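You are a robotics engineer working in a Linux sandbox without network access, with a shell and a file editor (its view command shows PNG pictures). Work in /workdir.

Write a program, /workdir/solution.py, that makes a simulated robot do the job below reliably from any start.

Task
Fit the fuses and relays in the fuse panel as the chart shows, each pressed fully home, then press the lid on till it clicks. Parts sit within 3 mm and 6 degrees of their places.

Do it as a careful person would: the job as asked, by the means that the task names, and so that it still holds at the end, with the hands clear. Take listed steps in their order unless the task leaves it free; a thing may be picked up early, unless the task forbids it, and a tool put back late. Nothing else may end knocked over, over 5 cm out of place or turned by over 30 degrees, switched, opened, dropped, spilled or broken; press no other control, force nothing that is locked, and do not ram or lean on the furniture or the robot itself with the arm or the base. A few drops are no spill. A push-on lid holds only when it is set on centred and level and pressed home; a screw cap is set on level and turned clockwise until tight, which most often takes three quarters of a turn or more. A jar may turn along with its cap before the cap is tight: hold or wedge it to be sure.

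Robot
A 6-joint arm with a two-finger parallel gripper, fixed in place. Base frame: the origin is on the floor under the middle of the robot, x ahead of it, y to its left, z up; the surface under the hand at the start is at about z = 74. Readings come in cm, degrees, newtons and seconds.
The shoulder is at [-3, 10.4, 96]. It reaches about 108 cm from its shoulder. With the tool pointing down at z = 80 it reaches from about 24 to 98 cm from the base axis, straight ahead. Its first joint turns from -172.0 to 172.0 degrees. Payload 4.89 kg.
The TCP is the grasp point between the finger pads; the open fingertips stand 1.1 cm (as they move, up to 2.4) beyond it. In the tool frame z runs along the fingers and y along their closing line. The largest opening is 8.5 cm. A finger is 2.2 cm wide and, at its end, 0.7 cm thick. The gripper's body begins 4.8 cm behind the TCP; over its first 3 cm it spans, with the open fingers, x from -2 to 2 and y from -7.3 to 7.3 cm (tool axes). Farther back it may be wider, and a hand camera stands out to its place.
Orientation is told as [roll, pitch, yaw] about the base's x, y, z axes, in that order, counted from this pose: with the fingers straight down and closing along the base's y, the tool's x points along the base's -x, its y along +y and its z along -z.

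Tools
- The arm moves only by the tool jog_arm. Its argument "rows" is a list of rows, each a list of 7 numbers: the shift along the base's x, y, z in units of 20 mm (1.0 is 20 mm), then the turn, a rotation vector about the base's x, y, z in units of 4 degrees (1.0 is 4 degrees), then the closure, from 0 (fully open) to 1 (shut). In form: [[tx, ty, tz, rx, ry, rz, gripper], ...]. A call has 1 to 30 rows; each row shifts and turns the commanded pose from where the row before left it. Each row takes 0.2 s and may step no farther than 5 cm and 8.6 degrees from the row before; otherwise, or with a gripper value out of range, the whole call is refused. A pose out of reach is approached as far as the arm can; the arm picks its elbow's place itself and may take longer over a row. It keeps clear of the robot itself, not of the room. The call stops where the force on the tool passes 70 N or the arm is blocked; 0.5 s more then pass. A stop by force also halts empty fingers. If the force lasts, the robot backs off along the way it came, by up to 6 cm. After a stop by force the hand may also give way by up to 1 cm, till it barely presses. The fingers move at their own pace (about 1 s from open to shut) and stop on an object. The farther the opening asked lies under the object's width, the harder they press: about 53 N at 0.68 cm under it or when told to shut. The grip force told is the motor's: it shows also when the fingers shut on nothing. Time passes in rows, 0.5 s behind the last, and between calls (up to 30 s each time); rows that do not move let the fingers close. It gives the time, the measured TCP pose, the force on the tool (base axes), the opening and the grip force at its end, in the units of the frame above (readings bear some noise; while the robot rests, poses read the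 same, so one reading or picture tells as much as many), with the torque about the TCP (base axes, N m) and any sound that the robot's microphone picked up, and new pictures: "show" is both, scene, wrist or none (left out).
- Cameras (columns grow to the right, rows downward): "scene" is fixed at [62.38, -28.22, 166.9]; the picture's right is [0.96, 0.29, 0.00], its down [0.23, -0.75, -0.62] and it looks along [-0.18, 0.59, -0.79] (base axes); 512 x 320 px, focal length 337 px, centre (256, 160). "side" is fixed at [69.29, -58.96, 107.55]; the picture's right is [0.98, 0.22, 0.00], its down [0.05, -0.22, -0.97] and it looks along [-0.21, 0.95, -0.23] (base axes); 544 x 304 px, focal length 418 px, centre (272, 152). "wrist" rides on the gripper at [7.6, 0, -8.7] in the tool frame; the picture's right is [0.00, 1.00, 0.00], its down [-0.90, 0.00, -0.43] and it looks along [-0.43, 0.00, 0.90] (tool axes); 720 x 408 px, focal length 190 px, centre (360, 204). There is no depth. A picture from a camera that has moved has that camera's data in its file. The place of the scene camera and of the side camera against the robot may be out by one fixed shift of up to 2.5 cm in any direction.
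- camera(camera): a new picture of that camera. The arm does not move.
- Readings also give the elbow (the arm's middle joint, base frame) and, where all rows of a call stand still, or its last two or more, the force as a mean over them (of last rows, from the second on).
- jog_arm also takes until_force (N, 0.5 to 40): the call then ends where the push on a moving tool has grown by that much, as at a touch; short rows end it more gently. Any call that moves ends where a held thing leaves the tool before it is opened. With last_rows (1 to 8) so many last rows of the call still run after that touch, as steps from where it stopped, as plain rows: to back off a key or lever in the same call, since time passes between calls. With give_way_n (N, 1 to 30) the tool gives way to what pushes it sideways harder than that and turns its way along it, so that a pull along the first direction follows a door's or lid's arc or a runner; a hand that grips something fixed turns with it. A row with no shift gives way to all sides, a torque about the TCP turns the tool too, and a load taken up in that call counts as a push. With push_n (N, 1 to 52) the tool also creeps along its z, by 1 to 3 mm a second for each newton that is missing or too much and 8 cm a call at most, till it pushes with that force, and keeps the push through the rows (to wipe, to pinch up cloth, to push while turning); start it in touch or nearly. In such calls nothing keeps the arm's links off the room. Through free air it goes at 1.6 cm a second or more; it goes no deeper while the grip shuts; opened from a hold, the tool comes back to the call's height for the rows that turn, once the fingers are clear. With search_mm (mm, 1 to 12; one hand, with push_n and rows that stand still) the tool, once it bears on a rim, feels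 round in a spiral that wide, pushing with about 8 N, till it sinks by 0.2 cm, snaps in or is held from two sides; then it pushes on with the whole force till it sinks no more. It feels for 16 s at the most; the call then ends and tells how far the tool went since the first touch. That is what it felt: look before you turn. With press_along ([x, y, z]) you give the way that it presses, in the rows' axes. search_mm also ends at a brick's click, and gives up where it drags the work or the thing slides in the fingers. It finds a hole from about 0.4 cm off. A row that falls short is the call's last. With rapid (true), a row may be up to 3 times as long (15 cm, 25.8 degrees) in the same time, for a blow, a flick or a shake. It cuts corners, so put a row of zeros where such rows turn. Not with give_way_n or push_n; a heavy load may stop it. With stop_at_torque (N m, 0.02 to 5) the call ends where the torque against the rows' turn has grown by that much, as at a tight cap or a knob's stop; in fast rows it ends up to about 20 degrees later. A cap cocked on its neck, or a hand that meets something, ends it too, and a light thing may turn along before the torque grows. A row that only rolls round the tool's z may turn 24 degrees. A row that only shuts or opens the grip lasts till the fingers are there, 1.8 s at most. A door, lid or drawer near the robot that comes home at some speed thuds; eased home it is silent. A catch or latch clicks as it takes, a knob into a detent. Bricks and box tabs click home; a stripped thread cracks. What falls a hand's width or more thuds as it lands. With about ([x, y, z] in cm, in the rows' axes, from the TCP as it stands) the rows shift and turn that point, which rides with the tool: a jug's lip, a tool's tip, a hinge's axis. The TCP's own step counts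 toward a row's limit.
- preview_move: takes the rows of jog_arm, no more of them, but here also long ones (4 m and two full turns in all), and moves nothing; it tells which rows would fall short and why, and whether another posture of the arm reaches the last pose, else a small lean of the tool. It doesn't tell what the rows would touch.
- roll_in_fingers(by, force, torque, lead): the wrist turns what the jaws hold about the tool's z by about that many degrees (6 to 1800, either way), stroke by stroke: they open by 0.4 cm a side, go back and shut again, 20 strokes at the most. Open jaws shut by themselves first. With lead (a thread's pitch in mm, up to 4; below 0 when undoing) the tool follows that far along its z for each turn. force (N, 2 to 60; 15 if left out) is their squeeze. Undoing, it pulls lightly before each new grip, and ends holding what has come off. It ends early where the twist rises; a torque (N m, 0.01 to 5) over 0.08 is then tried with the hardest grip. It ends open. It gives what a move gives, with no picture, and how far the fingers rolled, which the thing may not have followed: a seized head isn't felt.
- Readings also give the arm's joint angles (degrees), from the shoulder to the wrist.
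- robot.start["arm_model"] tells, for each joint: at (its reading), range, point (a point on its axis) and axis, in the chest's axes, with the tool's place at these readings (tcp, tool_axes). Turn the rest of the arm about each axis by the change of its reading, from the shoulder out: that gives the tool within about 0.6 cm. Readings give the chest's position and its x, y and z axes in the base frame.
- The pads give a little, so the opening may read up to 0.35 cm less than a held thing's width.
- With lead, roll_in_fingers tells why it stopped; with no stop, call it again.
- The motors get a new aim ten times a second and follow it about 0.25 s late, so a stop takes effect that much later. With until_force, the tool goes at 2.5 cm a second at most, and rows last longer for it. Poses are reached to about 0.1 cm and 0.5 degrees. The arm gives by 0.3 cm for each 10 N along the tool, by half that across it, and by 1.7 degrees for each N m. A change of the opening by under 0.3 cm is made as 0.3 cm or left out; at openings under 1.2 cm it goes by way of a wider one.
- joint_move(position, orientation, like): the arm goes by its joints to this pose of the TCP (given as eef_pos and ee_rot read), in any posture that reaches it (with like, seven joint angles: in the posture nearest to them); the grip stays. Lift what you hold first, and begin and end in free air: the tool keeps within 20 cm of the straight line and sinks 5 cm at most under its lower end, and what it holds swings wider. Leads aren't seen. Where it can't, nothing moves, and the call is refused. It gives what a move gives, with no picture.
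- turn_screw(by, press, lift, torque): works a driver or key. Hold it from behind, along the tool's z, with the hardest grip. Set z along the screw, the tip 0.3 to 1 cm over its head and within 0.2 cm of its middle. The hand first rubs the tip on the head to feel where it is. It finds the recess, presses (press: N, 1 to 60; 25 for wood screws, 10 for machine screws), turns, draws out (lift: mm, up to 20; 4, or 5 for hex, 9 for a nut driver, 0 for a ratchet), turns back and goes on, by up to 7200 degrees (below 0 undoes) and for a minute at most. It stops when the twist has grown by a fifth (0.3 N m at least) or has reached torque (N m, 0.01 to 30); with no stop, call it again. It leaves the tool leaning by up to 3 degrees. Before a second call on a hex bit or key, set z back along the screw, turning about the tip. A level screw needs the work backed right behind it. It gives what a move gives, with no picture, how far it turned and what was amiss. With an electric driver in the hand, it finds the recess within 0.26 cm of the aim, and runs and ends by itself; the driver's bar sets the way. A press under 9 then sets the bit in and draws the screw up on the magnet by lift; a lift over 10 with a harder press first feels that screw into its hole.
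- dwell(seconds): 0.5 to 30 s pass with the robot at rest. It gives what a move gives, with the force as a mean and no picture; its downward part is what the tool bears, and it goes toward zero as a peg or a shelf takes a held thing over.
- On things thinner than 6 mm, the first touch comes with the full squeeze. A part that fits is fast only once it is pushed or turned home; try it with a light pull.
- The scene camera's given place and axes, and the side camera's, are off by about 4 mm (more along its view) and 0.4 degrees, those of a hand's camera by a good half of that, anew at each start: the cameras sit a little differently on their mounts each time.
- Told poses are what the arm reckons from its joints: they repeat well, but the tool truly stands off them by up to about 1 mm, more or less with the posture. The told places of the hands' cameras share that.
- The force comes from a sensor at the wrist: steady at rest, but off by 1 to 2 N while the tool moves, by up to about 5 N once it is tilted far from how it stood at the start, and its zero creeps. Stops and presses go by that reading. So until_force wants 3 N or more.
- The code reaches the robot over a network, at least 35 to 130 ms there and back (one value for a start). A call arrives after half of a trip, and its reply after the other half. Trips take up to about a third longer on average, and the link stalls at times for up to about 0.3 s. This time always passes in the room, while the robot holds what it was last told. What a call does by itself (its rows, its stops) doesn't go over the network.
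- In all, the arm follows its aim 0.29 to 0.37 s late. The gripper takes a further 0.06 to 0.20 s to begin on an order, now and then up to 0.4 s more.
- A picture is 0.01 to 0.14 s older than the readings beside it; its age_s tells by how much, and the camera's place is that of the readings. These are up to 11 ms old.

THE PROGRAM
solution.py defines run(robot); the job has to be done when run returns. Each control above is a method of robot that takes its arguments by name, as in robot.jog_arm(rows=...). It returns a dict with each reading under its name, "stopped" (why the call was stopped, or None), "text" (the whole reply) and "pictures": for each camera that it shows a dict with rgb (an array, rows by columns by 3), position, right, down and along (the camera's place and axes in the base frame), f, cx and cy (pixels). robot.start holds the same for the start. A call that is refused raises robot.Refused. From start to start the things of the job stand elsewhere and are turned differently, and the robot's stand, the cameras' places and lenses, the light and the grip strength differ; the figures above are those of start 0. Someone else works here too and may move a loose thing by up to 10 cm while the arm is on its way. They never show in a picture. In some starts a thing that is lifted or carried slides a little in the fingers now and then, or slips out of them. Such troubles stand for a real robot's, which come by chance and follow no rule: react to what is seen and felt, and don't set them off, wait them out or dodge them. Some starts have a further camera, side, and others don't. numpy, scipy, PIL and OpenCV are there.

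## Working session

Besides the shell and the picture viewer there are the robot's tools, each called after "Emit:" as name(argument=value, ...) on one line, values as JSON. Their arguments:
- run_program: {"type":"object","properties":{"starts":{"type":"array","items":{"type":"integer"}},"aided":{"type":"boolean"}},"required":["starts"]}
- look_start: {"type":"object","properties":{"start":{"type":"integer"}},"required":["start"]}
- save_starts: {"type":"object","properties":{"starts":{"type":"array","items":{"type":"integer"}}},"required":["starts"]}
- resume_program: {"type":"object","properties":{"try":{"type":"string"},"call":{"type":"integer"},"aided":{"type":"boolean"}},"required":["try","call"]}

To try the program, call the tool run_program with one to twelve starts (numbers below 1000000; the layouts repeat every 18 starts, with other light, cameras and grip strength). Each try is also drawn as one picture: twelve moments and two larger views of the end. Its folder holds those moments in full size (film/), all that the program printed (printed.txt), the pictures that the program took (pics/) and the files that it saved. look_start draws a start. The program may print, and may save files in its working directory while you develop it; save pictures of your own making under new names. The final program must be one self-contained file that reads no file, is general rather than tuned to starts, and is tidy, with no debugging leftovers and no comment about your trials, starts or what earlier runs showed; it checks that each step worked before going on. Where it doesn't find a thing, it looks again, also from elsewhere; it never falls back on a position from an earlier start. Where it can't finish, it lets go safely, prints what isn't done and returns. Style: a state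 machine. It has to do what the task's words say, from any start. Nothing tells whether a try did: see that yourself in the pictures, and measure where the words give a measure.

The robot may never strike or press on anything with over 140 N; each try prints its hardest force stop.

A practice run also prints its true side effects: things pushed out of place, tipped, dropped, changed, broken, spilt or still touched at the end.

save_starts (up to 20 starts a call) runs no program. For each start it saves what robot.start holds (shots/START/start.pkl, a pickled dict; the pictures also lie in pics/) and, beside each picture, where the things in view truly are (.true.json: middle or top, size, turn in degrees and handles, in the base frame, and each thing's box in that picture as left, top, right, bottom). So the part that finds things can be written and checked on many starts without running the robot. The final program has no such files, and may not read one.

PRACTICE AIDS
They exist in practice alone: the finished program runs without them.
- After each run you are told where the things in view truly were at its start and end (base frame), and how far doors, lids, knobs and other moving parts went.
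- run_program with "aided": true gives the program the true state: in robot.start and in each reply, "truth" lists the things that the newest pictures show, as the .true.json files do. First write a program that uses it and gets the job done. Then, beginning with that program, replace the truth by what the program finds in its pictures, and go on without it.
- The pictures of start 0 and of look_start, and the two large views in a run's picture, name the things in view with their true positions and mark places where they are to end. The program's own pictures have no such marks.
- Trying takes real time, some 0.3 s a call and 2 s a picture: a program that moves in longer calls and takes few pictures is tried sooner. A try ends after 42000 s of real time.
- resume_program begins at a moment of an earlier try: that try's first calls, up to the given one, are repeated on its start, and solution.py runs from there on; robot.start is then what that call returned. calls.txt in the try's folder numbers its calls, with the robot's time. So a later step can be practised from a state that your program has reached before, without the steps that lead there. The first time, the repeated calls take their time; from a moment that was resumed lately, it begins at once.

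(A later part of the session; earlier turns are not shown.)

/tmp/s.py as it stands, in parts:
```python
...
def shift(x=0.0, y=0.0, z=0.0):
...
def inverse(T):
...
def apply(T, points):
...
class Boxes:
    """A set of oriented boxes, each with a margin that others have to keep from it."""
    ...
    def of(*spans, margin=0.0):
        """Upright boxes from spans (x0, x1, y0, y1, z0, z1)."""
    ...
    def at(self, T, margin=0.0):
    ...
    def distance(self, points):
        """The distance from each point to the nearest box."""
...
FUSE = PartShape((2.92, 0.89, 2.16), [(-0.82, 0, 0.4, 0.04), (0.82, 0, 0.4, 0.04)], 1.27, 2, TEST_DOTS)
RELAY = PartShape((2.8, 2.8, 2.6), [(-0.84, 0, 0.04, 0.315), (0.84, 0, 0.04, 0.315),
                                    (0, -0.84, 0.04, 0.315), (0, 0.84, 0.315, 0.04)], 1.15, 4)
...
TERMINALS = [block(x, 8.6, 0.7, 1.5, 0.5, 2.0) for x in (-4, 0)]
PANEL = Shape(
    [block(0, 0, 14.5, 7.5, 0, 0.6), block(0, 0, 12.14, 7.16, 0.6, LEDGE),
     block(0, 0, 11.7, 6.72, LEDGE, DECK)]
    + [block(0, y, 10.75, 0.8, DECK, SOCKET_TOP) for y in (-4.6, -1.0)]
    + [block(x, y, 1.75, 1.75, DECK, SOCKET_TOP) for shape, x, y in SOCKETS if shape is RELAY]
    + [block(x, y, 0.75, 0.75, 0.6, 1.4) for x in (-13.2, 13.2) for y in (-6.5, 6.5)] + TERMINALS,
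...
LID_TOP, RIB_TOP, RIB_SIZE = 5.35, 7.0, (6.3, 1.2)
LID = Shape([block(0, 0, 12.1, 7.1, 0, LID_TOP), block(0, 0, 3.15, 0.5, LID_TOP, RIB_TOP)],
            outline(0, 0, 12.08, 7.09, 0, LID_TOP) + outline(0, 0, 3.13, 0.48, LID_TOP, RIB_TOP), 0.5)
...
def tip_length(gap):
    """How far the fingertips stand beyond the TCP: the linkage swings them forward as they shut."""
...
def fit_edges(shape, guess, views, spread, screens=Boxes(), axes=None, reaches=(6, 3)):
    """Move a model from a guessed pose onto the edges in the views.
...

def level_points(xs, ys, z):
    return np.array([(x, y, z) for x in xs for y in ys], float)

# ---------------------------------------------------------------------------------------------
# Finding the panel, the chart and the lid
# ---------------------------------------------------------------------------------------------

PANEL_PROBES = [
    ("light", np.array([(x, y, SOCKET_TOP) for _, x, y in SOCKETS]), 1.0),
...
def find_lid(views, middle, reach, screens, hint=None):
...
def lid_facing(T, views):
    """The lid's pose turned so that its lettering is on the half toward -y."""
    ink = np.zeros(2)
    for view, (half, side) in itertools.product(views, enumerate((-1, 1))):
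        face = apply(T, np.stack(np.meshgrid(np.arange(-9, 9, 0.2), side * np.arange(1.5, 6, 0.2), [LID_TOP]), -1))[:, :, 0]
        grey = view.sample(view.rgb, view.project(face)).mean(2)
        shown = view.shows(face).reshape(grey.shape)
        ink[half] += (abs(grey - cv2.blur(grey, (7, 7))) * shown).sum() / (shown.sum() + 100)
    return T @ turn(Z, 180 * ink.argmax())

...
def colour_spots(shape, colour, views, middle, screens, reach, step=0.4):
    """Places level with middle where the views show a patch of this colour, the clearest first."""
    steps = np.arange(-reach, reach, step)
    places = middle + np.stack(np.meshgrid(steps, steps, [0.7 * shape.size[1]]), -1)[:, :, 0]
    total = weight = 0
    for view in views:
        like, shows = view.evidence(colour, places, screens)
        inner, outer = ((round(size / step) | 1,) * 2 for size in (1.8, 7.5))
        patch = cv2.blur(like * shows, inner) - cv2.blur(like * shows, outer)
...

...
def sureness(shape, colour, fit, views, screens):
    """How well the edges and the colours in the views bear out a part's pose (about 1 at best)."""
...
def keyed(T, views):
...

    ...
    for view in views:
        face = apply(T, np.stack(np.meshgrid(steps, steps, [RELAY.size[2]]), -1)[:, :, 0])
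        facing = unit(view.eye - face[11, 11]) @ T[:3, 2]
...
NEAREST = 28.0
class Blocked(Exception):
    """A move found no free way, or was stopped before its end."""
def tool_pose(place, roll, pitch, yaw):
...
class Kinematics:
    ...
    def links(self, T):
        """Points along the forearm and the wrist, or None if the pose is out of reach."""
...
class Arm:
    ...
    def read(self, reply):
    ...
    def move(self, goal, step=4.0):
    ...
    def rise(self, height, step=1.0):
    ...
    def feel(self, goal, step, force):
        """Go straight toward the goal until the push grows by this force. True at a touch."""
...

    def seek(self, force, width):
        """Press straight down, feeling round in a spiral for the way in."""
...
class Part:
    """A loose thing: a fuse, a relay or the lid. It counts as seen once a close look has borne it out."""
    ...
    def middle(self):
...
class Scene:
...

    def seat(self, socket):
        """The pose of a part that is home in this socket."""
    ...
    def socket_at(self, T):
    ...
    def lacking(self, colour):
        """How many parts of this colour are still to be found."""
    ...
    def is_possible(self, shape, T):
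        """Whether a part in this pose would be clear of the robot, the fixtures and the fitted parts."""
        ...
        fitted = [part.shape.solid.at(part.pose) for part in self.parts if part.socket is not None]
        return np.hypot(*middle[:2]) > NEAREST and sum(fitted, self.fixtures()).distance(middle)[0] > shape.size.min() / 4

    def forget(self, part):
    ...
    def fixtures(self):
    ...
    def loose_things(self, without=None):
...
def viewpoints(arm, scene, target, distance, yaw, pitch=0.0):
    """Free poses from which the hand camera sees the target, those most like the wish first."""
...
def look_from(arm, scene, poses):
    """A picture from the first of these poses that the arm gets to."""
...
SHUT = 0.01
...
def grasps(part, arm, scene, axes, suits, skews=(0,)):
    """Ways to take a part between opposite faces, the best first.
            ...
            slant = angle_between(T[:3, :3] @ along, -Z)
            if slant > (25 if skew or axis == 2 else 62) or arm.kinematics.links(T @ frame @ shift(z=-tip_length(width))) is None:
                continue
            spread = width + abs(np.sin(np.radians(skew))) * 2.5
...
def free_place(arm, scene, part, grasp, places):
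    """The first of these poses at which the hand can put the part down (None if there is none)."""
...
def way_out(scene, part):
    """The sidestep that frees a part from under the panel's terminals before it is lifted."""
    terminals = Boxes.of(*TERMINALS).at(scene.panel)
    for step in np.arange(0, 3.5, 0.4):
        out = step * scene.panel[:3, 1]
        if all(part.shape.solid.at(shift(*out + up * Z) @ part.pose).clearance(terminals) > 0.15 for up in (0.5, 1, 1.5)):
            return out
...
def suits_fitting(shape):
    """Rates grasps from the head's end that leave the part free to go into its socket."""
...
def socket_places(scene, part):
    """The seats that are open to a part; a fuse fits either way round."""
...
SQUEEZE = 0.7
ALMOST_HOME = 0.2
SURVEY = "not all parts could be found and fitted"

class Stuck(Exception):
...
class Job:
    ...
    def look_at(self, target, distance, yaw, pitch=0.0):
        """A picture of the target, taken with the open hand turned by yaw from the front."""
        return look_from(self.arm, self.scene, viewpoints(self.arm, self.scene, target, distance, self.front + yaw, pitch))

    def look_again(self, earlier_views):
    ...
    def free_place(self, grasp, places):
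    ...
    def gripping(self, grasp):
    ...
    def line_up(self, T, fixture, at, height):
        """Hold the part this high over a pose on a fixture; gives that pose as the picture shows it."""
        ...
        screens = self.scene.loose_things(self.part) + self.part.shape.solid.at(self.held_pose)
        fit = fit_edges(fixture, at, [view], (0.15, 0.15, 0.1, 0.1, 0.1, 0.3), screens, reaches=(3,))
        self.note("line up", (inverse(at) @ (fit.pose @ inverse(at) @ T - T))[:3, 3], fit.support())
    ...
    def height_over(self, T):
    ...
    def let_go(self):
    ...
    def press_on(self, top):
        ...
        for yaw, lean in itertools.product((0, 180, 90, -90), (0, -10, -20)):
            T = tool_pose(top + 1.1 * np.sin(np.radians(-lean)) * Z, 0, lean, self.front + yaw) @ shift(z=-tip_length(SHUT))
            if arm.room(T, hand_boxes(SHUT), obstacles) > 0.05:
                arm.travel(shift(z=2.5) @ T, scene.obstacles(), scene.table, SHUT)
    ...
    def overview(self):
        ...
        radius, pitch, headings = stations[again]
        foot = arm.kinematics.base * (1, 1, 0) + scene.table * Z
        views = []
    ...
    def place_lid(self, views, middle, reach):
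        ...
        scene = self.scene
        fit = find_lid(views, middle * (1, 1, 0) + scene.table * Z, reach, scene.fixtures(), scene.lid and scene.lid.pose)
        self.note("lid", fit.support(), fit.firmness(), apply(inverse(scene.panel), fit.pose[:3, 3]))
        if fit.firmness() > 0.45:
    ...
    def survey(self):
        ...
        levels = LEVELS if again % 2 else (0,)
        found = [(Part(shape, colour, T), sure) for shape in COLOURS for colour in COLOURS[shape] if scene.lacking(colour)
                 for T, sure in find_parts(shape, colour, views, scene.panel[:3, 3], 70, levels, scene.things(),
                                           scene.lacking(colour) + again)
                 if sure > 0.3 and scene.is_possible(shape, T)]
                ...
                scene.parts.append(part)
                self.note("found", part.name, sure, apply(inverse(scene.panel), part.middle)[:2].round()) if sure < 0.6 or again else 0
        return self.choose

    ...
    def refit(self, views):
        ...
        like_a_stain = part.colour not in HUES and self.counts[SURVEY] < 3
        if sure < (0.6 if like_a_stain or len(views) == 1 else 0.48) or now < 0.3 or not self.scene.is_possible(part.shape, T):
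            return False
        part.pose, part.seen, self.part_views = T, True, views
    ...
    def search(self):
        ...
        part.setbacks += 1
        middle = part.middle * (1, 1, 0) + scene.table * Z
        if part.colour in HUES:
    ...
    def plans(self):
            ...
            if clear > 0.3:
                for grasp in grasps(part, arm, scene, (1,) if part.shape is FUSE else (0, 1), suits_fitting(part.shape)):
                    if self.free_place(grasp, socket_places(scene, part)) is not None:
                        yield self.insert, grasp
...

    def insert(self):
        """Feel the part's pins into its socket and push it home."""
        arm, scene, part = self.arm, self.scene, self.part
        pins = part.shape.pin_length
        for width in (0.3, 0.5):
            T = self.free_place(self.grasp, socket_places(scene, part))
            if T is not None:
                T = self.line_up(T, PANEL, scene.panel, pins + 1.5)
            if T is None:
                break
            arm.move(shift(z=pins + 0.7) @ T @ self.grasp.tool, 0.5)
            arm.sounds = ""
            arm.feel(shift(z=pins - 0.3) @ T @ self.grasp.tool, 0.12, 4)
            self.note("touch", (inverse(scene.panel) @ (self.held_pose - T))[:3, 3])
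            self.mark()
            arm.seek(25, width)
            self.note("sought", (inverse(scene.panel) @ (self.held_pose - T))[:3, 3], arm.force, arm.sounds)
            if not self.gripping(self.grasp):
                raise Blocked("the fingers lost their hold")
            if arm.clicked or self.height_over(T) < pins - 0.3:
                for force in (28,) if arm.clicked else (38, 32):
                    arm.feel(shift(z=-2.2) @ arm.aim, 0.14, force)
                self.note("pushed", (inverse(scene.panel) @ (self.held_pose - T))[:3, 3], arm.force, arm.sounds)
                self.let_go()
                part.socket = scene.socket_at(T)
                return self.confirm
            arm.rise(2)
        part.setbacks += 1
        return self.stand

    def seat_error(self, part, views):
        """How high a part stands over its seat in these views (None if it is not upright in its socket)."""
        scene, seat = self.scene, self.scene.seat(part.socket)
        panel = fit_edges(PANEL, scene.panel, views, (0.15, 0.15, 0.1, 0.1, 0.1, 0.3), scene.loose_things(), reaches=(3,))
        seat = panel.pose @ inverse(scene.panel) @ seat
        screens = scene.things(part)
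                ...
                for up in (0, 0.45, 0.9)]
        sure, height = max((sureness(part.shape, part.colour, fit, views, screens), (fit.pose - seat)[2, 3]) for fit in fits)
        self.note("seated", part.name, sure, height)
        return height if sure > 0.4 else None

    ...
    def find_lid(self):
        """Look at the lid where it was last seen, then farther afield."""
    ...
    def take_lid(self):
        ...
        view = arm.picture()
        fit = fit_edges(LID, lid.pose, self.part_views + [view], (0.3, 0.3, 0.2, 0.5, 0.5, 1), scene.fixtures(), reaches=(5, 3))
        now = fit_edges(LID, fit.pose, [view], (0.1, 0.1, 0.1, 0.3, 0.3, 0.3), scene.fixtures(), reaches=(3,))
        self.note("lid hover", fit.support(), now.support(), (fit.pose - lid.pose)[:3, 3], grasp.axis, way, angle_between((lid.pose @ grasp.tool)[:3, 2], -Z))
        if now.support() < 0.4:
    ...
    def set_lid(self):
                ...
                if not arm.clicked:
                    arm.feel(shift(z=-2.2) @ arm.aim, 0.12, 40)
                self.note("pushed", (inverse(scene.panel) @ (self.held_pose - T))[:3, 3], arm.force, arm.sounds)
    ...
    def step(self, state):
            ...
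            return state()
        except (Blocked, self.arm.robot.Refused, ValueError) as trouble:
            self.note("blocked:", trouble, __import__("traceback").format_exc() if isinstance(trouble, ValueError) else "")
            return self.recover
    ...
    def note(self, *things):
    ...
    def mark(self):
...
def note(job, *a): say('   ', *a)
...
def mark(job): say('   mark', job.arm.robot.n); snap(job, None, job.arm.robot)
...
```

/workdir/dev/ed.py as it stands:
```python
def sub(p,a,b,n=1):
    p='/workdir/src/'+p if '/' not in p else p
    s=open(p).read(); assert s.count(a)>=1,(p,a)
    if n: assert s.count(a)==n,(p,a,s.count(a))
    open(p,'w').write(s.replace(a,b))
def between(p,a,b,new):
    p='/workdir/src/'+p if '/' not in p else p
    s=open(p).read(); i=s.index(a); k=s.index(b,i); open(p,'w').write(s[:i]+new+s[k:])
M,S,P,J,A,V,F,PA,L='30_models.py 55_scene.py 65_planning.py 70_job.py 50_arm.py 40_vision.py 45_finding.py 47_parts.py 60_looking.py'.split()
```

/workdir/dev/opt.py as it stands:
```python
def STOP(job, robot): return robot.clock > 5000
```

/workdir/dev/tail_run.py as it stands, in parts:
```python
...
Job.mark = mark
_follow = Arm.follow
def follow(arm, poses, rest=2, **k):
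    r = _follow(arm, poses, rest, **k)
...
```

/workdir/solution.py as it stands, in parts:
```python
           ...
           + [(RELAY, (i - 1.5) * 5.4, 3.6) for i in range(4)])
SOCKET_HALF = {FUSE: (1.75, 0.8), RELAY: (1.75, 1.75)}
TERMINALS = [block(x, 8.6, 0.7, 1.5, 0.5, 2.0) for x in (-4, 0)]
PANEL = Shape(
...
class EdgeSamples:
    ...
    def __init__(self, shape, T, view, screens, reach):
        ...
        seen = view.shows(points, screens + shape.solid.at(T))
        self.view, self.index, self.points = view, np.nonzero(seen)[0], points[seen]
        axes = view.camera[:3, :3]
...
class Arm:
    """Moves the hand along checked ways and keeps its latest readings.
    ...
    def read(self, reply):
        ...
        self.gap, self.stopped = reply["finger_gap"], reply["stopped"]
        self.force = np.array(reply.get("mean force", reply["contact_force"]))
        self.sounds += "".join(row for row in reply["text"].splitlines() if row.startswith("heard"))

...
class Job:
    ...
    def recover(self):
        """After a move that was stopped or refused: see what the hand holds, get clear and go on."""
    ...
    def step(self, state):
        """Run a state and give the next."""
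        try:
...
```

```bash
cd /workdir/dev && python3 - <<'P'
from ed import *
between(J,'    def insert(self):','    def seat_error(','''    def insert(self):
        """Push the part's pins straight into its socket, feeling for the slots if they miss, then push it home."""
        arm, scene, part = self.arm, self.scene, self.part
        pins = part.shape.pin_length
        for width in (0.3, 0.5):
            T = self.free_place(self.grasp, socket_places(scene, part))
            if T is not None:
                T = self.line_up(T, PANEL, scene.panel, pins + 1.5)
            if T is None:
                break
            arm.move(shift(z=pins + 0.7) @ T @ self.grasp.tool, 0.5)
            arm.sounds = ""
            self.mark()
            arm.feel(shift(z=pins - 1.2) @ T @ self.grasp.tool, 0.12, 16)
            self.note("touch", (inverse(scene.panel) @ (self.held_pose - T))[:3, 3], arm.force, arm.sounds)
            if not arm.clicked and pins - 0.35 < self.height_over(T) < pins + 0.7:
                arm.seek(25, width)
            self.note("sought", (inverse(scene.panel) @ (self.held_pose - T))[:3, 3], arm.force, arm.sounds)
            if not self.gripping(self.grasp):
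                raise Blocked("the fingers lost their hold")
            if arm.clicked or self.height_over(T) < pins - 0.3:
                if arm.push(28 if arm.clicked else 40) and not arm.clicked:
                    arm.push(38)
                self.note("pushed", (inverse(scene.panel) @ (self.held_pose - T))[:3, 3], arm.force, arm.sounds)
                self.let_go()
                part.socket = scene.socket_at(T)
                return self.confirm
            arm.rise(2)
        part.setbacks += 1
        return self.stand

''')
sub(A,'''    def seek(self''','''    def push(self, force):
        """Push straight down until the push has grown by this force. False if the thing gave way before that."""
        return self.feel(shift(z=-2.2) @ self.aim, 0.14, force)

    def seek(self''')
sub(J,"arm.feel(shift(z=-2.2) @ arm.aim, 0.12, 40)","arm.push(40)")
# long lines
sub(F,'''        face = apply(T, np.stack(np.meshgrid(np.arange(-9, 9, 0.2), side * np.arange(1.5, 6, 0.2), [LID_TOP]), -1))[:, :, 0]
''','''        face = apply(T, level_sheet(np.arange(-9, 9, 0.2), side * np.arange(1.5, 6, 0.2), LID_TOP))
''')
sub(V,'''def level_points(xs, ys, z):
    return np.array([(x, y, z) for x in xs for y in ys], float)
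''','''def level_points(xs, ys, z):
    return np.array([(x, y, z) for x in xs for y in ys], float)


def level_sheet(xs, ys, z):
    """Level points laid out like a picture, with a row for each y."""
    return np.stack(np.meshgrid(xs, ys, [z]), -1)[:, :, 0]
''')
sub(PA,"np.stack(np.meshgrid(steps, steps, [0.7 * shape.size[1]]), -1)[:, :, 0]","level_sheet(steps, steps, 0.7 * shape.size[1])")
sub(PA,"np.stack(np.meshgrid(steps, steps, [RELAY.size[2]]), -1)[:, :, 0]","level_sheet(steps, steps, RELAY.size[2])")
sub(S,'''        return np.hypot(*middle[:2]) > NEAREST and sum(fitted, self.fixtures()).distance(middle)[0] > shape.size.min() / 4
''','''        room = sum(fitted, self.fixtures()).distance(middle)[0]
        return np.hypot(*middle[:2]) > NEAREST and room > shape.size.min() / 4
''')
sub(P,'''            if slant > (25 if skew or axis == 2 else 62) or arm.kinematics.links(T @ frame @ shift(z=-tip_length(width))) is None:
''','''            if (slant > (25 if skew or axis == 2 else 62)
                    or arm.kinematics.links(T @ frame @ shift(z=-tip_length(width))) is None):
''')
sub(P,'''    terminals = Boxes.of(*TERMINALS).at(scene.panel)
''','''    terminals, solid = Boxes.of(*TERMINALS).at(scene.panel), part.shape.solid.at(part.pose)
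''')
sub(P,"part.shape.solid.at(shift(*out + up * Z) @ part.pose).clearance","solid.at(shift(*out + up * Z)).clearance")
sub(J,'''        return look_from(self.arm, self.scene, viewpoints(self.arm, self.scene, target, distance, self.front + yaw, pitch))
''','''        poses = viewpoints(self.arm, self.scene, target, distance, self.front + yaw, pitch)
        return look_from(self.arm, self.scene, poses)
''')
sub(J,'''            T = tool_pose(top + 1.1 * np.sin(np.radians(-lean)) * Z, 0, lean, self.front + yaw) @ shift(z=-tip_length(SHUT))
''','''            tips = tool_pose(top + 1.1 * np.sin(np.radians(-lean)) * Z, 0, lean, self.front + yaw)
            T = tips @ shift(z=-tip_length(SHUT))
''')
sub(J,'''        fit = find_lid(views, middle * (1, 1, 0) + scene.table * Z, reach, scene.fixtures(), scene.lid and scene.lid.pose)
''','''        fit = find_lid(views, scene.under(middle), reach, scene.fixtures(), scene.lid and scene.lid.pose)
''')
sub(J,"middle = part.middle * (1, 1, 0) + scene.table * Z","middle = scene.under(part.middle)")
sub(J,"foot = arm.kinematics.base * (1, 1, 0) + scene.table * Z","foot = scene.under(arm.kinematics.base)")
sub(S,'''    def seat(self, socket):''','''    def under(self, place):
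        """The point of the table below a place."""
        return place * (1, 1, 0) + self.table * Z

    def seat(self, socket):''')
sub(J,'''        found = [(Part(shape, colour, T), sure) for shape in COLOURS for colour in COLOURS[shape] if scene.lacking(colour)
''','''        found = [(Part(shape, colour, T), sure)
                 for shape in COLOURS for colour in COLOURS[shape] if scene.lacking(colour)
''')
sub(J,'''        if sure < (0.6 if like_a_stain or len(views) == 1 else 0.48) or now < 0.3 or not self.scene.is_possible(part.shape, T):
''','''        needed = 0.6 if like_a_stain or len(views) == 1 else 0.48
        if sure < needed or now < 0.3 or not self.scene.is_possible(part.shape, T):
''')
sub(J,'''                for grasp in grasps(part, arm, scene, (1,) if part.shape is FUSE else (0, 1), suits_fitting(part.shape)):
''','''                axes = (1,) if part.shape is FUSE else (0, 1)
                for grasp in grasps(part, arm, scene, axes, suits_fitting(part.shape)):
''')
sub(J,'''        panel = fit_edges(PANEL, scene.panel, views, (0.15, 0.15, 0.1, 0.1, 0.1, 0.3), scene.loose_things(), reaches=(3,))
''','''        panel = fit_edges(PANEL, scene.panel, views, FIXTURE_SPREAD, scene.loose_things(), reaches=(3,))
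''')
sub(J,"fit_edges(fixture, at, [view], (0.15, 0.15, 0.1, 0.1, 0.1, 0.3), screens","fit_edges(fixture, at, [view], FIXTURE_SPREAD, screens")
sub(J,'ALMOST_HOME = 0.2\n','ALMOST_HOME = 0.2\nFIXTURE_SPREAD = (0.15, 0.15, 0.1, 0.1, 0.1, 0.3)\n')
sub(J,'''        sure, height = max((sureness(part.shape, part.colour, fit, views, screens), (fit.pose - seat)[2, 3]) for fit in fits)
''','''        sure, height = max((sureness(part.shape, part.colour, fit, views, screens), (fit.pose - seat)[2, 3])
                           for fit in fits)
''')
sub(J,'''        fit = fit_edges(LID, lid.pose, self.part_views + [view], (0.3, 0.3, 0.2, 0.5, 0.5, 1), scene.fixtures(), reaches=(5, 3))
        now = fit_edges(LID, fit.pose, [view], (0.1, 0.1, 0.1, 0.3, 0.3, 0.3), scene.fixtures(), reaches=(3,))
''','''        views, screens = self.part_views + [view], scene.fixtures()
        fit = fit_edges(LID, lid.pose, views, (0.3, 0.3, 0.2, 0.5, 0.5, 1), screens, reaches=(5, 3))
        now = fit_edges(LID, fit.pose, [view], (0.1, 0.1, 0.1, 0.3, 0.3, 0.3), screens, reaches=(3,))
''')
sub(J,'''                self.note("found", part.name, sure, apply(inverse(scene.panel), part.middle)[:2].round()) if sure < 0.6 or again else 0
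''','''                self.note("found", part.name, sure, apply(inverse(scene.panel), part.middle)[:2].round())
''')
sub(J,'''except (Blocked, self.arm.robot.Refused, ValueError) as trouble:
            self.note("blocked:", trouble, __import__("traceback").format_exc() if isinstance(trouble, ValueError) else "")''',
'''except (Blocked, self.arm.robot.Refused, ValueError, IndexError):
            self.note("blocked:", __import__("sys").exc_info()[1], __import__("traceback").format_exc() if isinstance(__import__("sys").exc_info()[1], (ValueError, IndexError)) else "")''')
P
cd /workdir && cat > build.sh <<'E'
#!/bin/bash
# ./build.sh [dev tails...]   (no tails: the final program, with the notes stripped)
cd /workdir; (for f in src/*.py "$@"; do cat $f; [ $f != src/10_head.py ] && echo; done) | cat -s > /tmp/s.py
FINAL=$# python3 - <<'P'
import re,os
s=open('/tmp/s.py').read()
if os.environ['FINAL']=='0':
    s=re.sub(r'(?m)^ *self\.(note|mark)\(.*\n','',s)
    s=re.sub(r'\n    def (note|mark)\(self[^\n]*\n        pass\n','',s)
s=re.sub(r'\n+(?=(def |class |@dataclass|# -----.*\n# \w))',lambda m:'\n\n\n',s)
s=re.sub(r'(@dataclass[^\n]*)\n+',r'\1\n',s)
out=[];lines=s.split('\n');top=''
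for i,l in enumerate(lines):
    if l and not l[0].isspace() and not l.startswith((')',']')):
        if top.startswith(('def ','class ')) and out[-1]=='' and out[-2]!='': out.append('')
        top=l
    out.append(l)
open('/workdir/solution.py','w').write('\n'.join(out).rstrip()+'\n')
P
python3 -m py_compile solution.py && wc -l solution.py
E
./build.sh && awk 'length>120' solution.py; grep -n "note\|mark(" solution.py; cat > dev/unused.py <<'P'
import ast,re,collections
s=open('/workdir/solution.py').read(); t=ast.parse(s)
words=collections.Counter(re.findall(r'\w+',s))
for n in ast.walk(t):
    if isinstance(n,(ast.FunctionDef,ast.ClassDef)) and words[n.name]<2: print('unused def',n.name)
    if isinstance(n,ast.FunctionDef):
        st=collections.Counter(x.id for x in ast.walk(n) if isinstance(x,ast.Name) and isinstance(x.ctx,ast.Store))
        ld={x.id for x in ast.walk(n) if isinstance(x,ast.Name) and isinstance(x.ctx,ast.Load)}
        for k in list(st)+[a.arg for a in n.args.args]:
            if k not in ld and k not in('_','self'): print('unused local',n.name,k)
for n in t.body:
    if isinstance(n,(ast.Assign,)):
        for x in ast.walk(n):
            if isinstance(x,ast.Name) and isinstance(x.ctx,ast.Store) and words[x.id]<2: print('unused global',x.id)
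    if isinstance(n,(ast.Import,ast.ImportFrom)):
        for a in n.names:
            if words[(a.asname or a.name).split('.')[0]]<2: print('unused import',a.name)
sa={x.attr for x in ast.walk(t) if isinstance(x,ast.Attribute) and isinstance(x.ctx,ast.Store)}
la={x.attr for x in ast.walk(t) if isinstance(x,ast.Attribute) and isinstance(x.ctx,ast.Load)}
print('attrs never read',sa-la)
P
python3 dev/unused.py; python3 -c "import solution"
```

```text
2247 solution.py
unused def run
unused def __len__
unused def __getitem__
unused def __add__
unused global SOCKET_HALF
attrs never read {'view', 'force'}
```

```bash
cd /workdir/dev && python3 - <<'P'
from ed import *
sub(M,'SOCKET_HALF = {FUSE: (1.75, 0.8), RELAY: (1.75, 1.75)}\n','')
sub(V,'self.view, self.index, self.points = view, np.nonzero(seen)[0], points[seen]','self.index, self.points = np.nonzero(seen)[0], points[seen]')
sub(A,'''        self.force = np.array(reply.get("mean force", reply["contact_force"]))
''','')
sub(J,'"""Run a state and give the next."""','"""Run a state and give the next; a stopped move or a fit with nothing to go on leads to recover."""')
s=open('tail_run.py').read()
s=s.replace("_follow = Arm.follow\n","""_read = Arm.read
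def read(arm, reply): _read(arm, reply); arm.force = np.array(reply.get("mean force", reply["contact_force"]))
Arm.read = read
_follow = Arm.follow
""")
open('tail_run.py','w').write(s)
P
cd /workdir && grep -ln "SOCKET_HALF" dev/*.py; ./build.sh && python3 dev/unused.py && ./build.sh dev/tail_log.py dev/tail_run.py dev/opt.py && python3 -c "
import ast;ast.parse(open('/workdir/solution.py').read())"; df -h /workdir | tail -1
```

```text
2245 solution.py
unused def run
unused def __len__
unused def __getitem__
unused def __add__
attrs never read set()
2384 solution.py
/dev/vda        252G   38G   44G  47% /
```

Emit:
run_program(starts=[23,33,41,46,56,16,29,49,59,19,27,43], aided=true)

```text
start 23: the simulator could not run this start; take another

start 33: the simulator could not run this start; take another

start 41: the simulator could not run this start; take another

start 46: the program ran to its end; ended at 2691 s after 966 calls; force stops 0; side effects: none; picture: runs/021_start46/film.png
truly, at the start (base frame, cm): black relay middle [45.4, 28.1, 75.4], turned -44.0 degrees; brown relay middle [39.9, 39.6, 75.4], turned 136.0 degrees; purple relay middle [57.9, 48.2, 75.4], turned 175.0 degrees; white relay middle [32.7, 45.3, 75.4], turned -153.0 degrees; orange fuse middle [61.5, 2.7, 74.4], turned -169.0 degrees; green fuse middle [97.2, 4.4, 74.4], turned 133.0 degrees; blue fuse middle [61.9, 15.2, 74.4], turned 168.0 degrees; yellow fuse middle [104.3, 11.4, 74.4], turned -122.0 degrees; red fuse middle [69.9, -1.4, 74.4], turned -105.0 degrees; green fuse middle [78.5, 24.4, 75.2], turned 123.0 degrees; yellow fuse middle [75.1, 19.0, 74.8], turned -132.0 degrees; red fuse middle [55.1, 25.1, 74.4], turned 173.0 degrees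; yellow fuse middle [102.9, 23.1, 74.4], turned 139.0 degrees; orange fuse middle [90.4, 2.6, 74.4], turned -157.0 degrees; green fuse middle [79.8, -1.0, 74.4], turned 110.0 degrees; blue fuse middle [88.2, 25.5, 74.6], turned -69.0 degrees
truly, at the end (base frame, cm): black relay middle [64.0, 40.8, 79.1], turned -45.0 degrees; brown relay middle [67.8, 37.0, 79.1], turned -45.0 degrees; purple relay middle [71.6, 33.2, 79.1], turned -45.0 degrees; white relay middle [75.4, 29.4, 79.1], turned -45.0 degrees; orange fuse middle [65.2, 28.0, 78.9], turned -45.0 degrees; green fuse middle [72.9, 25.5, 78.9], turned -45.0 degrees; blue fuse middle [65.2, 33.1, 78.9], turned -45.0 degrees; yellow fuse middle [67.8, 30.5, 78.9], turned -45.0 degrees; red fuse middle [70.3, 28.0, 78.9], turned -45.0 degrees; green fuse middle [67.8, 25.4, 78.9], turned -45.0 degrees; yellow fuse middle [57.6, 35.6, 78.9], turned 135.0 degrees; red fuse middle [60.1, 33.1, 78.9], turned -45.0 degrees; yellow fuse middle [62.7, 30.5, 78.9], turned -45.0 degrees; orange fuse middle [60.1, 38.2, 78.9], turned -45.0 degrees; green fuse middle [62.7, 35.6, 78.9], turned -45.0 degrees; fuse panel lid middle [67.2, 32.5, 79.9], turned -45.0 degrees
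All fuses and relays are in their sockets and the lid is on.
calls 966 pics 228 wall 3860 cpu 393

start 56: the program ran to its end; ended at 2138 s after 768 calls; force stops 0; side effects: none; picture: runs/021_start56/film.png
truly, at the start (base frame, cm): black relay middle [60.1, 59.9, 75.4], turned 33.0 degrees; brown relay middle [27.4, 46.9, 75.4], turned -61.0 degrees; purple relay middle [46.0, 30.0, 75.4], turned 176.0 degrees; white relay middle [43.5, 51.9, 76.1], turned -9.0 degrees; orange fuse middle [77.0, 40.1, 74.4], turned 120.0 degrees; green fuse middle [71.9, 46.5, 74.4], turned 126.0 degrees; blue fuse middle [91.7, 28.7, 74.4], turned 75.0 degrees; yellow fuse middle [64.0, 16.0, 74.4], turned 106.0 degrees; red fuse middle [62.3, 53.1, 74.4], turned 53.0 degrees; green fuse middle [60.2, 10.9, 74.4], turned -145.0 degrees; yellow fuse middle [45.3, 22.2, 74.4], turned 118.0 degrees; red fuse middle [55.7, 26.0, 74.4], turned 56.0 degrees; yellow fuse middle [75.5, 8.2, 74.4], turned 125.0 degrees; orange fuse middle [88.5, 16.6, 74.4], turned 158.0 degrees; green fuse middle [84.8, 32.8, 74.4], turned -136.0 degrees; blue fuse middle [73.6, 14.9, 74.7], turned -15.0 degrees
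truly, at the end (base frame, cm): black relay middle [53.4, 51.4, 79.1], turned -45.0 degrees; brown relay middle [57.2, 47.6, 79.1], turned -45.0 degrees; purple relay middle [61.0, 43.8, 79.1], turned -45.0 degrees; white relay middle [64.8, 40.0, 79.1], turned -45.0 degrees; orange fuse middle [54.6, 38.6, 78.9], turned 135.0 degrees; green fuse middle [57.1, 36.1, 78.9], turned -45.0 degrees; blue fuse middle [54.6, 43.7, 78.9], turned 135.0 degrees; yellow fuse middle [47.0, 46.2, 78.9], turned -45.0 degrees; green fuse middle [62.2, 36.1, 78.9], turned -45.0 degrees; yellow fuse middle [52.1, 41.1, 78.9], turned 135.0 degrees; red fuse middle [59.7, 38.6, 78.9], turned 135.0 degrees; yellow fuse middle [57.1, 41.2, 78.9], turned 135.0 degrees; orange fuse middle [49.5, 48.8, 78.9], turned 135.0 degrees; green fuse middle [52.1, 46.2, 78.9], turned 135.0 degrees; blue fuse middle [59.7, 33.5, 78.9], turned 135.0 degrees; fuse panel lid middle [56.6, 43.1, 79.9], turned -45.0 degrees
All fuses and relays are in their sockets and the lid is on.
calls 768 pics 173 wall 3316 cpu 294

start 16: the simulator could not run this start; take another

start 29: the simulator could not run this start; take another

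start 49: the program did not end by itself; ended at 172 s after 57 calls; force stops 1, the hardest at 70 N; side effects: none; picture: runs/021_start49/film.png
truly, at the start (base frame, cm): black relay middle [41.8, 33.8, 75.4], turned 139.0 degrees; brown relay middle [39.5, 47.0, 75.4], turned -50.0 degrees; purple relay middle [31.1, 35.7, 75.4], turned 136.0 degrees; white relay middle [27.0, 53.5, 75.4], turned 4.0 degrees; orange fuse middle [47.1, 30.9, 74.4], turned -173.0 degrees; green fuse middle [55.3, 24.4, 74.4], turned -138.0 degrees; blue fuse middle [68.6, 18.5, 74.9], turned -54.0 degrees; yellow fuse middle [75.0, 37.7, 74.4], turned -110.0 degrees; red fuse middle [65.1, 9.4, 74.4], turned -26.0 degrees; green fuse middle [70.6, 35.1, 74.7], turned 71.0 degrees; yellow fuse middle [89.5, 26.4, 74.4], turned 147.0 degrees; red fuse middle [54.4, 31.9, 74.4], turned 19.0 degrees; yellow fuse middle [77.7, 15.4, 74.4], turned 62.0 degrees; orange fuse middle [69.2, 49.2, 74.4], turned 170.0 degrees; green fuse middle [71.7, 43.9, 74.4], turned 95.0 degrees; blue fuse middle [62.2, 54.5, 74.4], turned 89.0 degrees
truly, at the end (base frame, cm): black relay middle [41.8, 33.8, 75.4], turned 139.0 degrees; brown relay middle [39.5, 47.0, 75.4], turned -50.0 degrees; purple relay middle [31.1, 35.7, 75.4], turned 136.0 degrees; white relay middle [27.0, 53.5, 75.4], turned 4.0 degrees; orange fuse middle [47.1, 30.9, 74.4], turned -173.0 degrees; green fuse middle [55.3, 24.4, 74.4], turned -138.0 degrees; blue fuse middle [68.6, 18.5, 74.9], turned -54.0 degrees; yellow fuse middle [75.0, 37.7, 74.4], turned -110.0 degrees; red fuse middle [65.1, 9.4, 74.4], turned -26.0 degrees; green fuse middle [70.1, 34.4, 74.7], turned 73.0 degrees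; yellow fuse middle [89.5, 26.4, 74.4], turned 147.0 degrees; red fuse middle [54.4, 31.9, 74.4], turned 19.0 degrees; yellow fuse middle [77.7, 15.4, 74.4], turned 62.0 degrees; orange fuse middle [69.2, 49.2, 74.4], turned 170.0 degrees; green fuse middle [71.7, 43.9, 74.4], turned 95.0 degrees; blue fuse middle [62.2, 54.5, 74.4], turned 89.0 degrees

start 59: the simulator could not run this start; take another

start 19: the simulator could not run this start; take another

start 27: the program ran to its end; ended at 2363 s after 819 calls; force stops 0; side effects: none; picture: runs/021_start27/film.png
truly, at the start (base frame, cm): black relay middle [35.4, 20.6, 75.4], turned -156.0 degrees; brown relay middle [24.9, 69.1, 75.4], turned 68.0 degrees; purple relay middle [29.0, 34.6, 75.4], turned -113.0 degrees; white relay middle [23.3, 43.5, 75.4], turned 153.0 degrees; orange fuse middle [48.1, 7.9, 74.4], turned -20.0 degrees; green fuse middle [76.1, -1.8, 74.4], turned -70.0 degrees; blue fuse middle [67.7, 34.7, 74.4], turned 0.0 degrees; yellow fuse middle [55.6, 3.4, 74.4], turned -33.0 degrees; red fuse middle [42.0, 23.4, 74.4], turned 106.0 degrees; green fuse middle [75.7, 27.1, 74.4], turned -122.0 degrees; yellow fuse middle [45.6, 14.2, 74.4], turned -177.0 degrees; red fuse middle [66.1, 21.5, 74.4], turned -147.0 degrees; yellow fuse middle [80.3, 12.1, 74.4], turned 130.0 degrees; orange fuse middle [58.6, 45.2, 74.4], turned 56.0 degrees; green fuse middle [37.9, 29.9, 74.4], turned 103.0 degrees; blue fuse middle [82.7, 22.9, 74.4], turned -53.0 degrees
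truly, at the end (base frame, cm): black relay middle [49.9, 40.8, 79.1], turned -45.0 degrees; brown relay middle [53.7, 37.0, 79.1], turned -45.0 degrees; purple relay middle [57.5, 33.2, 79.1], turned -45.0 degrees; white relay middle [61.3, 29.4, 79.2], turned -45.0 degrees; orange fuse middle [46.0, 38.2, 78.9], turned 135.0 degrees; green fuse middle [58.7, 25.4, 78.9], turned 135.0 degrees; blue fuse middle [56.2, 22.9, 78.9], turned -45.0 degrees; yellow fuse middle [48.5, 30.5, 78.9], turned 135.0 degrees; red fuse middle [56.1, 28.0, 78.9], turned -45.0 degrees; green fuse middle [48.5, 35.7, 78.9], turned -45.0 degrees; yellow fuse middle [43.4, 35.6, 78.9], turned 135.0 degrees; orange fuse middle [51.1, 28.0, 78.9], turned 135.0 degrees; green fuse middle [53.6, 25.4, 78.9], turned 135.0 degrees; blue fuse middle [51.1, 33.1, 78.9], turned 135.0 degrees; fuse panel lid middle [53.0, 32.5, 79.9], turned -45.0 degrees; chart middle [77.4, 50.2, 87.3], turned -41.0 degrees
All fuses and relays are in their sockets and the lid is on.
calls 819 pics 187 wall 3476 cpu 318

start 43: the program ran to its end; ended at 2253 s after 786 calls; force stops 0; side effects: none; picture: runs/021_start43/film.png
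truly, at the start (base frame, cm): black relay middle [21.8, 36.9, 75.4], turned -86.0 degrees; brown relay middle [48.6, 51.7, 75.4], turned 128.0 degrees; purple relay middle [38.0, 31.7, 75.4], turned 96.0 degrees; white relay middle [57.7, 50.6, 75.4], turned -68.0 degrees; orange fuse middle [51.1, 17.5, 74.4], turned 150.0 degrees; green fuse middle [69.3, 41.0, 74.4], turned -75.0 degrees; blue fuse middle [84.2, 26.1, 74.4], turned -115.0 degrees; yellow fuse middle [48.3, 29.3, 74.4], turned 156.0 degrees; red fuse middle [73.8, 36.6, 74.4], turned 44.0 degrees; green fuse middle [88.7, 21.0, 74.4], turned -118.0 degrees; yellow fuse middle [54.4, 23.0, 74.4], turned -34.0 degrees; red fuse middle [88.9, 9.1, 74.4], turned -56.0 degrees; yellow fuse middle [62.2, 12.1, 74.4], turned -162.0 degrees; orange fuse middle [65.6, 5.6, 74.4], turned 170.0 degrees; green fuse middle [71.2, 34.9, 74.4], turned -56.0 degrees; blue fuse middle [98.4, 15.2, 74.4], turned -90.0 degrees
truly, at the end (base frame, cm): black relay middle [56.9, 40.8, 79.1], turned -45.0 degrees; brown relay middle [60.7, 37.0, 79.1], turned -45.0 degrees; purple relay middle [64.6, 33.2, 79.1], turned -45.0 degrees; white relay middle [68.4, 29.3, 79.1], turned -45.0 degrees; orange fuse middle [58.1, 28.0, 78.9], turned -45.0 degrees; blue fuse middle [63.2, 22.9, 78.9], turned 135.0 degrees; yellow fuse middle [50.5, 35.6, 78.9], turned -45.0 degrees; red fuse middle [53.0, 33.1, 78.9], turned -45.0 degrees; green fuse middle [65.8, 25.4, 78.9], turned 135.0 degrees; yellow fuse middle [55.6, 30.5, 78.9], turned 135.0 degrees; red fuse middle [63.2, 28.0, 78.9], turned -45.0 degrees; yellow fuse middle [60.7, 30.5, 78.9], turned 135.0 degrees; orange fuse middle [53.1, 38.2, 78.9], turned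 -45.0 degrees; blue fuse middle [58.1, 33.1, 78.9], turned 135.0 degrees; fuse panel lid middle [60.1, 32.5, 79.9], turned -45.0 degrees; chart middle [88.2, 42.1, 87.3], turned -45.0 degrees
All fuses and relays are in their sockets and the lid is on.
calls 786 pics 177 wall 3378 cpu 307
```

```bash
cd /workdir; ls runs | grep 021; ls runs/021_start49; cat runs/021_start49/printed.txt; cut -c1-260 runs/021_start49/trace.txt | tail -40; tail -8 runs/021_start49/calls.txt | cut -c1-250; python3 dev/t_tilt.py '021_*' | head -24; free -g; df -h /workdir /tmp | tail -2
```

```text
021_start16
021_start19
021_start23
021_start27
021_start29
021_start33
021_start41
021_start43
021_start46
021_start49
021_start56
021_start59
calls.txt
film
film.png
pics
printed.txt
solution.py
state_40.pkl
state_42.pkl
state_51.pkl
trace.txt
6 pic 3 t 11.2 calibrate
    calibrated 74.02 [0.83, 0.69, 0.75, 0.78, 0.72, 0.83, 0.75]
20 pic 10 t 49.0 read_chart
    chart 0.92 [0.06 0.08 0.29]
22 pic 11 t 63.8 read_chart
    chart 0.92 [-0.02  0.01  0.01]
24 pic 12 t 67.1 survey
    lid 0.84 0.81 [-33.66  16.22   0.12]
    found blue fuse 0.91 [-4. 12.]
    found orange fuse 0.92 [ 4. 14.]
    found red fuse 0.89 [  7. -10.]
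    found green fuse 0.89 [11. 12.]
    found green fuse 0.88 [16.  5.]
    found yellow fuse 0.89 [16.  9.]
    found purple relay 0.92 [-12. -23.]
    found red fuse 0.94 [ 30. -18.]
    found orange fuse 0.84 [  1. -15.]
    found black relay 0.84 [ -3. -17.]
    found green fuse 0.84 [ 12. -14.]
    found yellow fuse 0.89 [35. 12.]
    found yellow fuse 0.87 [35. -4.]
    found blue fuse 0.8 [26. -9.]
    found brown relay 0.73 [-15. -10.]
    found white relay 0.76 [-29. -14.]
40 pic 20 t 96.4 choose
40 pic 20 t 96.4 inspect green fuse set 0 mv 0
    refit 1 0.93 0.93 [16.21  4.55  0.57] [ 0.88  0.45 -0.18]
42 pic 21 t 123.8 take green fuse set 0 mv 0
42 pic 21 t 123.8 choose
42 pic 21 t 123.8 inspect green fuse set 1 mv 0
    refit 2 0.97 1.0 [16.21  4.52  0.61] [ 0.88  0.44 -0.18]
46 pic 23 t 133.8 take green fuse set 1 mv 0
46 pic 23 t 133.8 drag green fuse set 2 mv 0
    drag [-2.83 -2.83  0.  ] 0.0
      call 49 stopped in row 13: touch [-0.2 -0.8  2.3]
      call 50 stopped in row 6: the force on the tool passed its limit at 70 N (the readings are from after the stop); the commanded pose is now the measured one [ 0.8 -0.5  2. ]
51 pic 23 t 151.6 choose
51 pic 23 t 151.6 inspect green fuse set 2 mv 0
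    refit 2 0.93 0.89 [16.35  3.74  0.61] [ 0.88  0.46 -0.14]
55 pic 25 t 158.9 take green fuse set 2 mv 0
50 149.8 s jog_arm
51 151.6 s jog_arm
52 154.6 s jog_arm
53 154.6 s camera
54 158.9 s jog_arm
55 159.0 s camera
56 167.5 s jog_arm
57 172.2 s camera
tilt 0 15 touch z 0.62 |touch| 0.06 |sought| 0.06 |pushed| 0.07 |went| 0.00 |sought-touch| 0.00 sought z 0.62
tilt 3 1 touch z 0.86 |touch| 0.16 |sought| 0.18 |pushed| 0.18 |went| 0.28 |sought-touch| 0.07 sought z 0.80
0 79.1 [-0.09 -0.03  0.62] [-0.09 -0.03  0.62] [-0.06 -0.02  0.11] [0. 0. 0.] 1 021_start27 black relay
0 79.1 [-0.08 -0.04  0.55] [-0.08 -0.04  0.55] [-0.07 -0.02  0.06] [0. 0. 0.] 1 021_start27 brown relay
0 79.1 [-0.04  0.01  0.63] [-0.04  0.01  0.63] [-0.03  0.04  0.06] [0. 0. 0.] 0 021_start27 purple relay
0 79.1 [-0.09 -0.    0.72] [-0.09 -0.    0.72] [-0.09  0.02  0.13] [0. 0. 0.] 1 021_start43 black relay
0 79.1 [0.   0.02 0.65] [0.   0.02 0.65] [0.02 0.03 0.03] [0. 0. 0.] 0 021_start43 brown relay
0 79.1 [-0.04  0.04  0.66] [-0.04  0.04  0.66] [-0.04  0.05  0.04] [0. 0. 0.] 0 021_start43 purple relay
0 79.1 [-0.01  0.07  0.62] [-0.01  0.07  0.62] [-0.01  0.11 -0.06] [0. 0. 0.] 0 021_start43 white relay
0 79.1 [0.03 0.06 0.6 ] [0.03 0.06 0.6 ] [0.03 0.05 0.  ] [0. 0. 0.] 0 021_start46 black relay
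0 79.1 [0.06 0.01 0.57] [0.06 0.01 0.57] [0.06 0.02 0.  ] [0. 0. 0.] 0 021_start46 brown relay
0 79.1 [ 0.05 -0.03  0.63] [ 0.05 -0.03  0.63] [ 0.04 -0.03  0.03] [0. 0. 0.] 0 021_start46 purple relay
0 79.1 [-0.01  0.09  0.71] [-0.01  0.09  0.71] [-0.05  0.13  0.11] [0. 0. 0.] 0 021_start46 white relay
0 79.1 [ 0.05 -0.07  0.59] [ 0.05 -0.07  0.59] [ 0.03 -0.07  0.01] [0. 0. 0.] 1 021_start56 black relay
0 79.1 [-0.01 -0.06  0.59] [-0.01 -0.06  0.59] [ 0.01 -0.05 -0.01] [0. 0. 0.] 1 021_start56 brown relay
0 79.1 [ 0.03 -0.05  0.65] [ 0.03 -0.05  0.65] [ 0.04 -0.04  0.07] [0. 0. 0.] 1 021_start56 purple relay
0 79.1 [0.02 0.   0.57] [0.02 0.   0.57] [ 0.02 -0.01  0.02] [0. 0. 0.] 1 021_start56 white relay
3 79.2 [-0.07  0.14  0.86] [-0.14  0.12  0.8 ] [-0.08  0.16  0.29] [-0.16  0.23 -0.06] 0 021_start27 white relay
0 79.1 [-0.09 -0.03  0.62] [-0.09 -0.03  0.62] [-0.06 -0.02  0.11] [0. 0. 0.] 1 021_start27 black relay
0 79.1 [-0.08 -0.04  0.55] [-0.08 -0.04  0.55] [-0.07 -0.02  0.06] [0. 0. 0.] 1 021_start27 brown relay
0 79.1 [-0.04  0.01  0.63] [-0.04  0.01  0.63] [-0.03  0.04  0.06] [0. 0. 0.] 0 021_start27 purple relay
0 79.1 [-0.09 -0.    0.72] [-0.09 -0.    0.72] [-0.09  0.02  0.13] [0. 0. 0.] 1 021_start43 black relay
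0 79.1 [0.   0.02 0.65] [0.   0.02 0.65] [0.02 0.03 0.03] [0. 0. 0.] 0 021_start43 brown relay
0 79.1 [-0.04  0.04  0.66] [-0.04  0.04  0.66] [-0.04  0.05  0.04] [0. 0. 0.] 0 021_start43 purple relay
               total        used        free      shared  buff/cache   available
Mem:               3           0           3           0           0           3
Swap:              0           0           0
/dev/vda        252G   43G   39G  53% /
/dev/vda        252G   43G   39G  53% /
```

```bash
cd /workdir && for s in 16 19 23 29 33 41 59 49 27 43 46 56; do echo "== $s: $(ls runs/021_start$s | wc -l) files; $(ls -l --time-style=+%T runs/021_start$s/trace.txt 2>/dev/null | awk '{print $6}') $(tail -2 runs/021_start$s/trace.txt 2>/dev/null | cut -c1-110 | tr '\n' '|')"; done; ls -la --time-style=+%T runs/021_start16 runs/021_start49 | head -40; dmesg 2>/dev/null | tail -5; uptime; du -sh runs
```

```text
== 16: 4 files; 23:58:42 24 pic 12 t 68.9 survey|    lid 0.8 0.79 [-34.62  17.7    0.09]|
== 19: 7 files; 00:10:16 72 pic 26 t 250.4 choose|72 pic 26 t 250.4 inspect yellow fuse set 0 mv 2|
== 23: 5 files; 00:17:00 42 pic 21 t 107.6 take red fuse set 0 mv 0|    refit 2 0.91 0.89 [15.87 -2.36  0.82] [ 0.93 -0.14 -0.35]|
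== 29: 5 files; 00:10:04     grasp lay 0 4.12 1.06 0.0|50 pic 22 t 130.7 lay orange fuse set 0 mv 1|
== 33: 5 files; 00:16:59 49 pic 22 t 129.1 lay yellow fuse set 0 mv 1|    hold [0.01 0.07 0.05] [0.02 0.02 0.  ] 0.94 2.89|
== 41: 6 files; 00:16:59     hold [-0.04  0.02  0.07] [0.01 0.04 0.  ] 0.74 2.89|    line up [-0.04 -0.01  0.1 ] 0.84|
== 59: 5 files; 00:17:00 42 pic 21 t 106.8 take red fuse set 0 mv 0|    refit 2 0.93 0.94 [15.83 -2.38  0.82] [ 0.92 -0.14 -0.36]|
== 49: 10 files; 23:58:43     refit 2 0.93 0.89 [16.35  3.74  0.61] [ 0.88  0.46 -0.14]|55 pic 25 t 158.9 take green fuse set 2 mv 0|
== 27: 69 files; 00:53:00     lid check 0.7 [ 0.02 -0.09 -0.05] 0.62 True|818 pic 187 t 2360.7 finish black lid set 0 mv 1|
== 43: 68 files; 00:50:44     lid check 0.84 [ 0.02 -0.04  0.  ] 0.57 True|785 pic 177 t 2250.8 finish black lid set 0 mv 1|
== 46: 77 files; 00:59:24     lid check 0.75 [ 0.02  0.01 -0.09] 0.45 True|965 pic 228 t 2688.8 finish black lid set 0 mv 1|
== 56: 67 files; 00:50:19     lid check 0.79 [ 0.02 -0.05 -0.04] 0.45 True|767 pic 173 t 2136.1 finish black lid set 0 mv 1|
runs/021_start16:
total 136
drwxr-xr-x   4 agent agent   4096 23:55:49 .
drwxr-xr-x 107 agent agent   4096 23:55:47 ..
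drwxr-xr-x   2 agent agent   4096 23:58:24 .link
drwxr-xr-x   2 agent agent   4096 23:58:24 pics
-rw-r--r--   1 agent agent      0 23:55:48 printed.txt
-rw-r--r--   1 agent agent 115772 23:55:47 solution.py
-rw-r--r--   1 agent agent    363 23:58:42 trace.txt

runs/021_start49:
total 51260
drwxr-xr-x   4 agent agent     4096 00:08:13 .
drwxr-xr-x 107 agent agent     4096 23:55:47 ..
-rw-r--r--   1 agent agent     1004 00:00:00 calls.txt
drwxr-xr-x   2 agent agent     4096 00:08:12 film
-rw-r--r--   1 agent agent  1981691 00:00:00 film.png
drwxr-xr-x   2 agent agent     4096 23:59:47 pics
-rw-r--r--   1 agent agent        0 23:54:26 printed.txt
-rw-r--r--   1 agent agent   115772 23:54:25 solution.py
-rw-r--r--   1 agent agent 15902754 23:57:27 state_40.pkl
-rw-r--r--   1 agent agent 16785901 23:57:59 state_42.pkl
-rw-r--r--   1 agent agent 17669047 23:58:34 state_51.pkl
-rw-r--r--   1 agent agent     1806 23:58:43 trace.txt
 01:42:50 up 20:27,  0 users,  load average: 0.00, 0.00, 0.08
41G	runs
```

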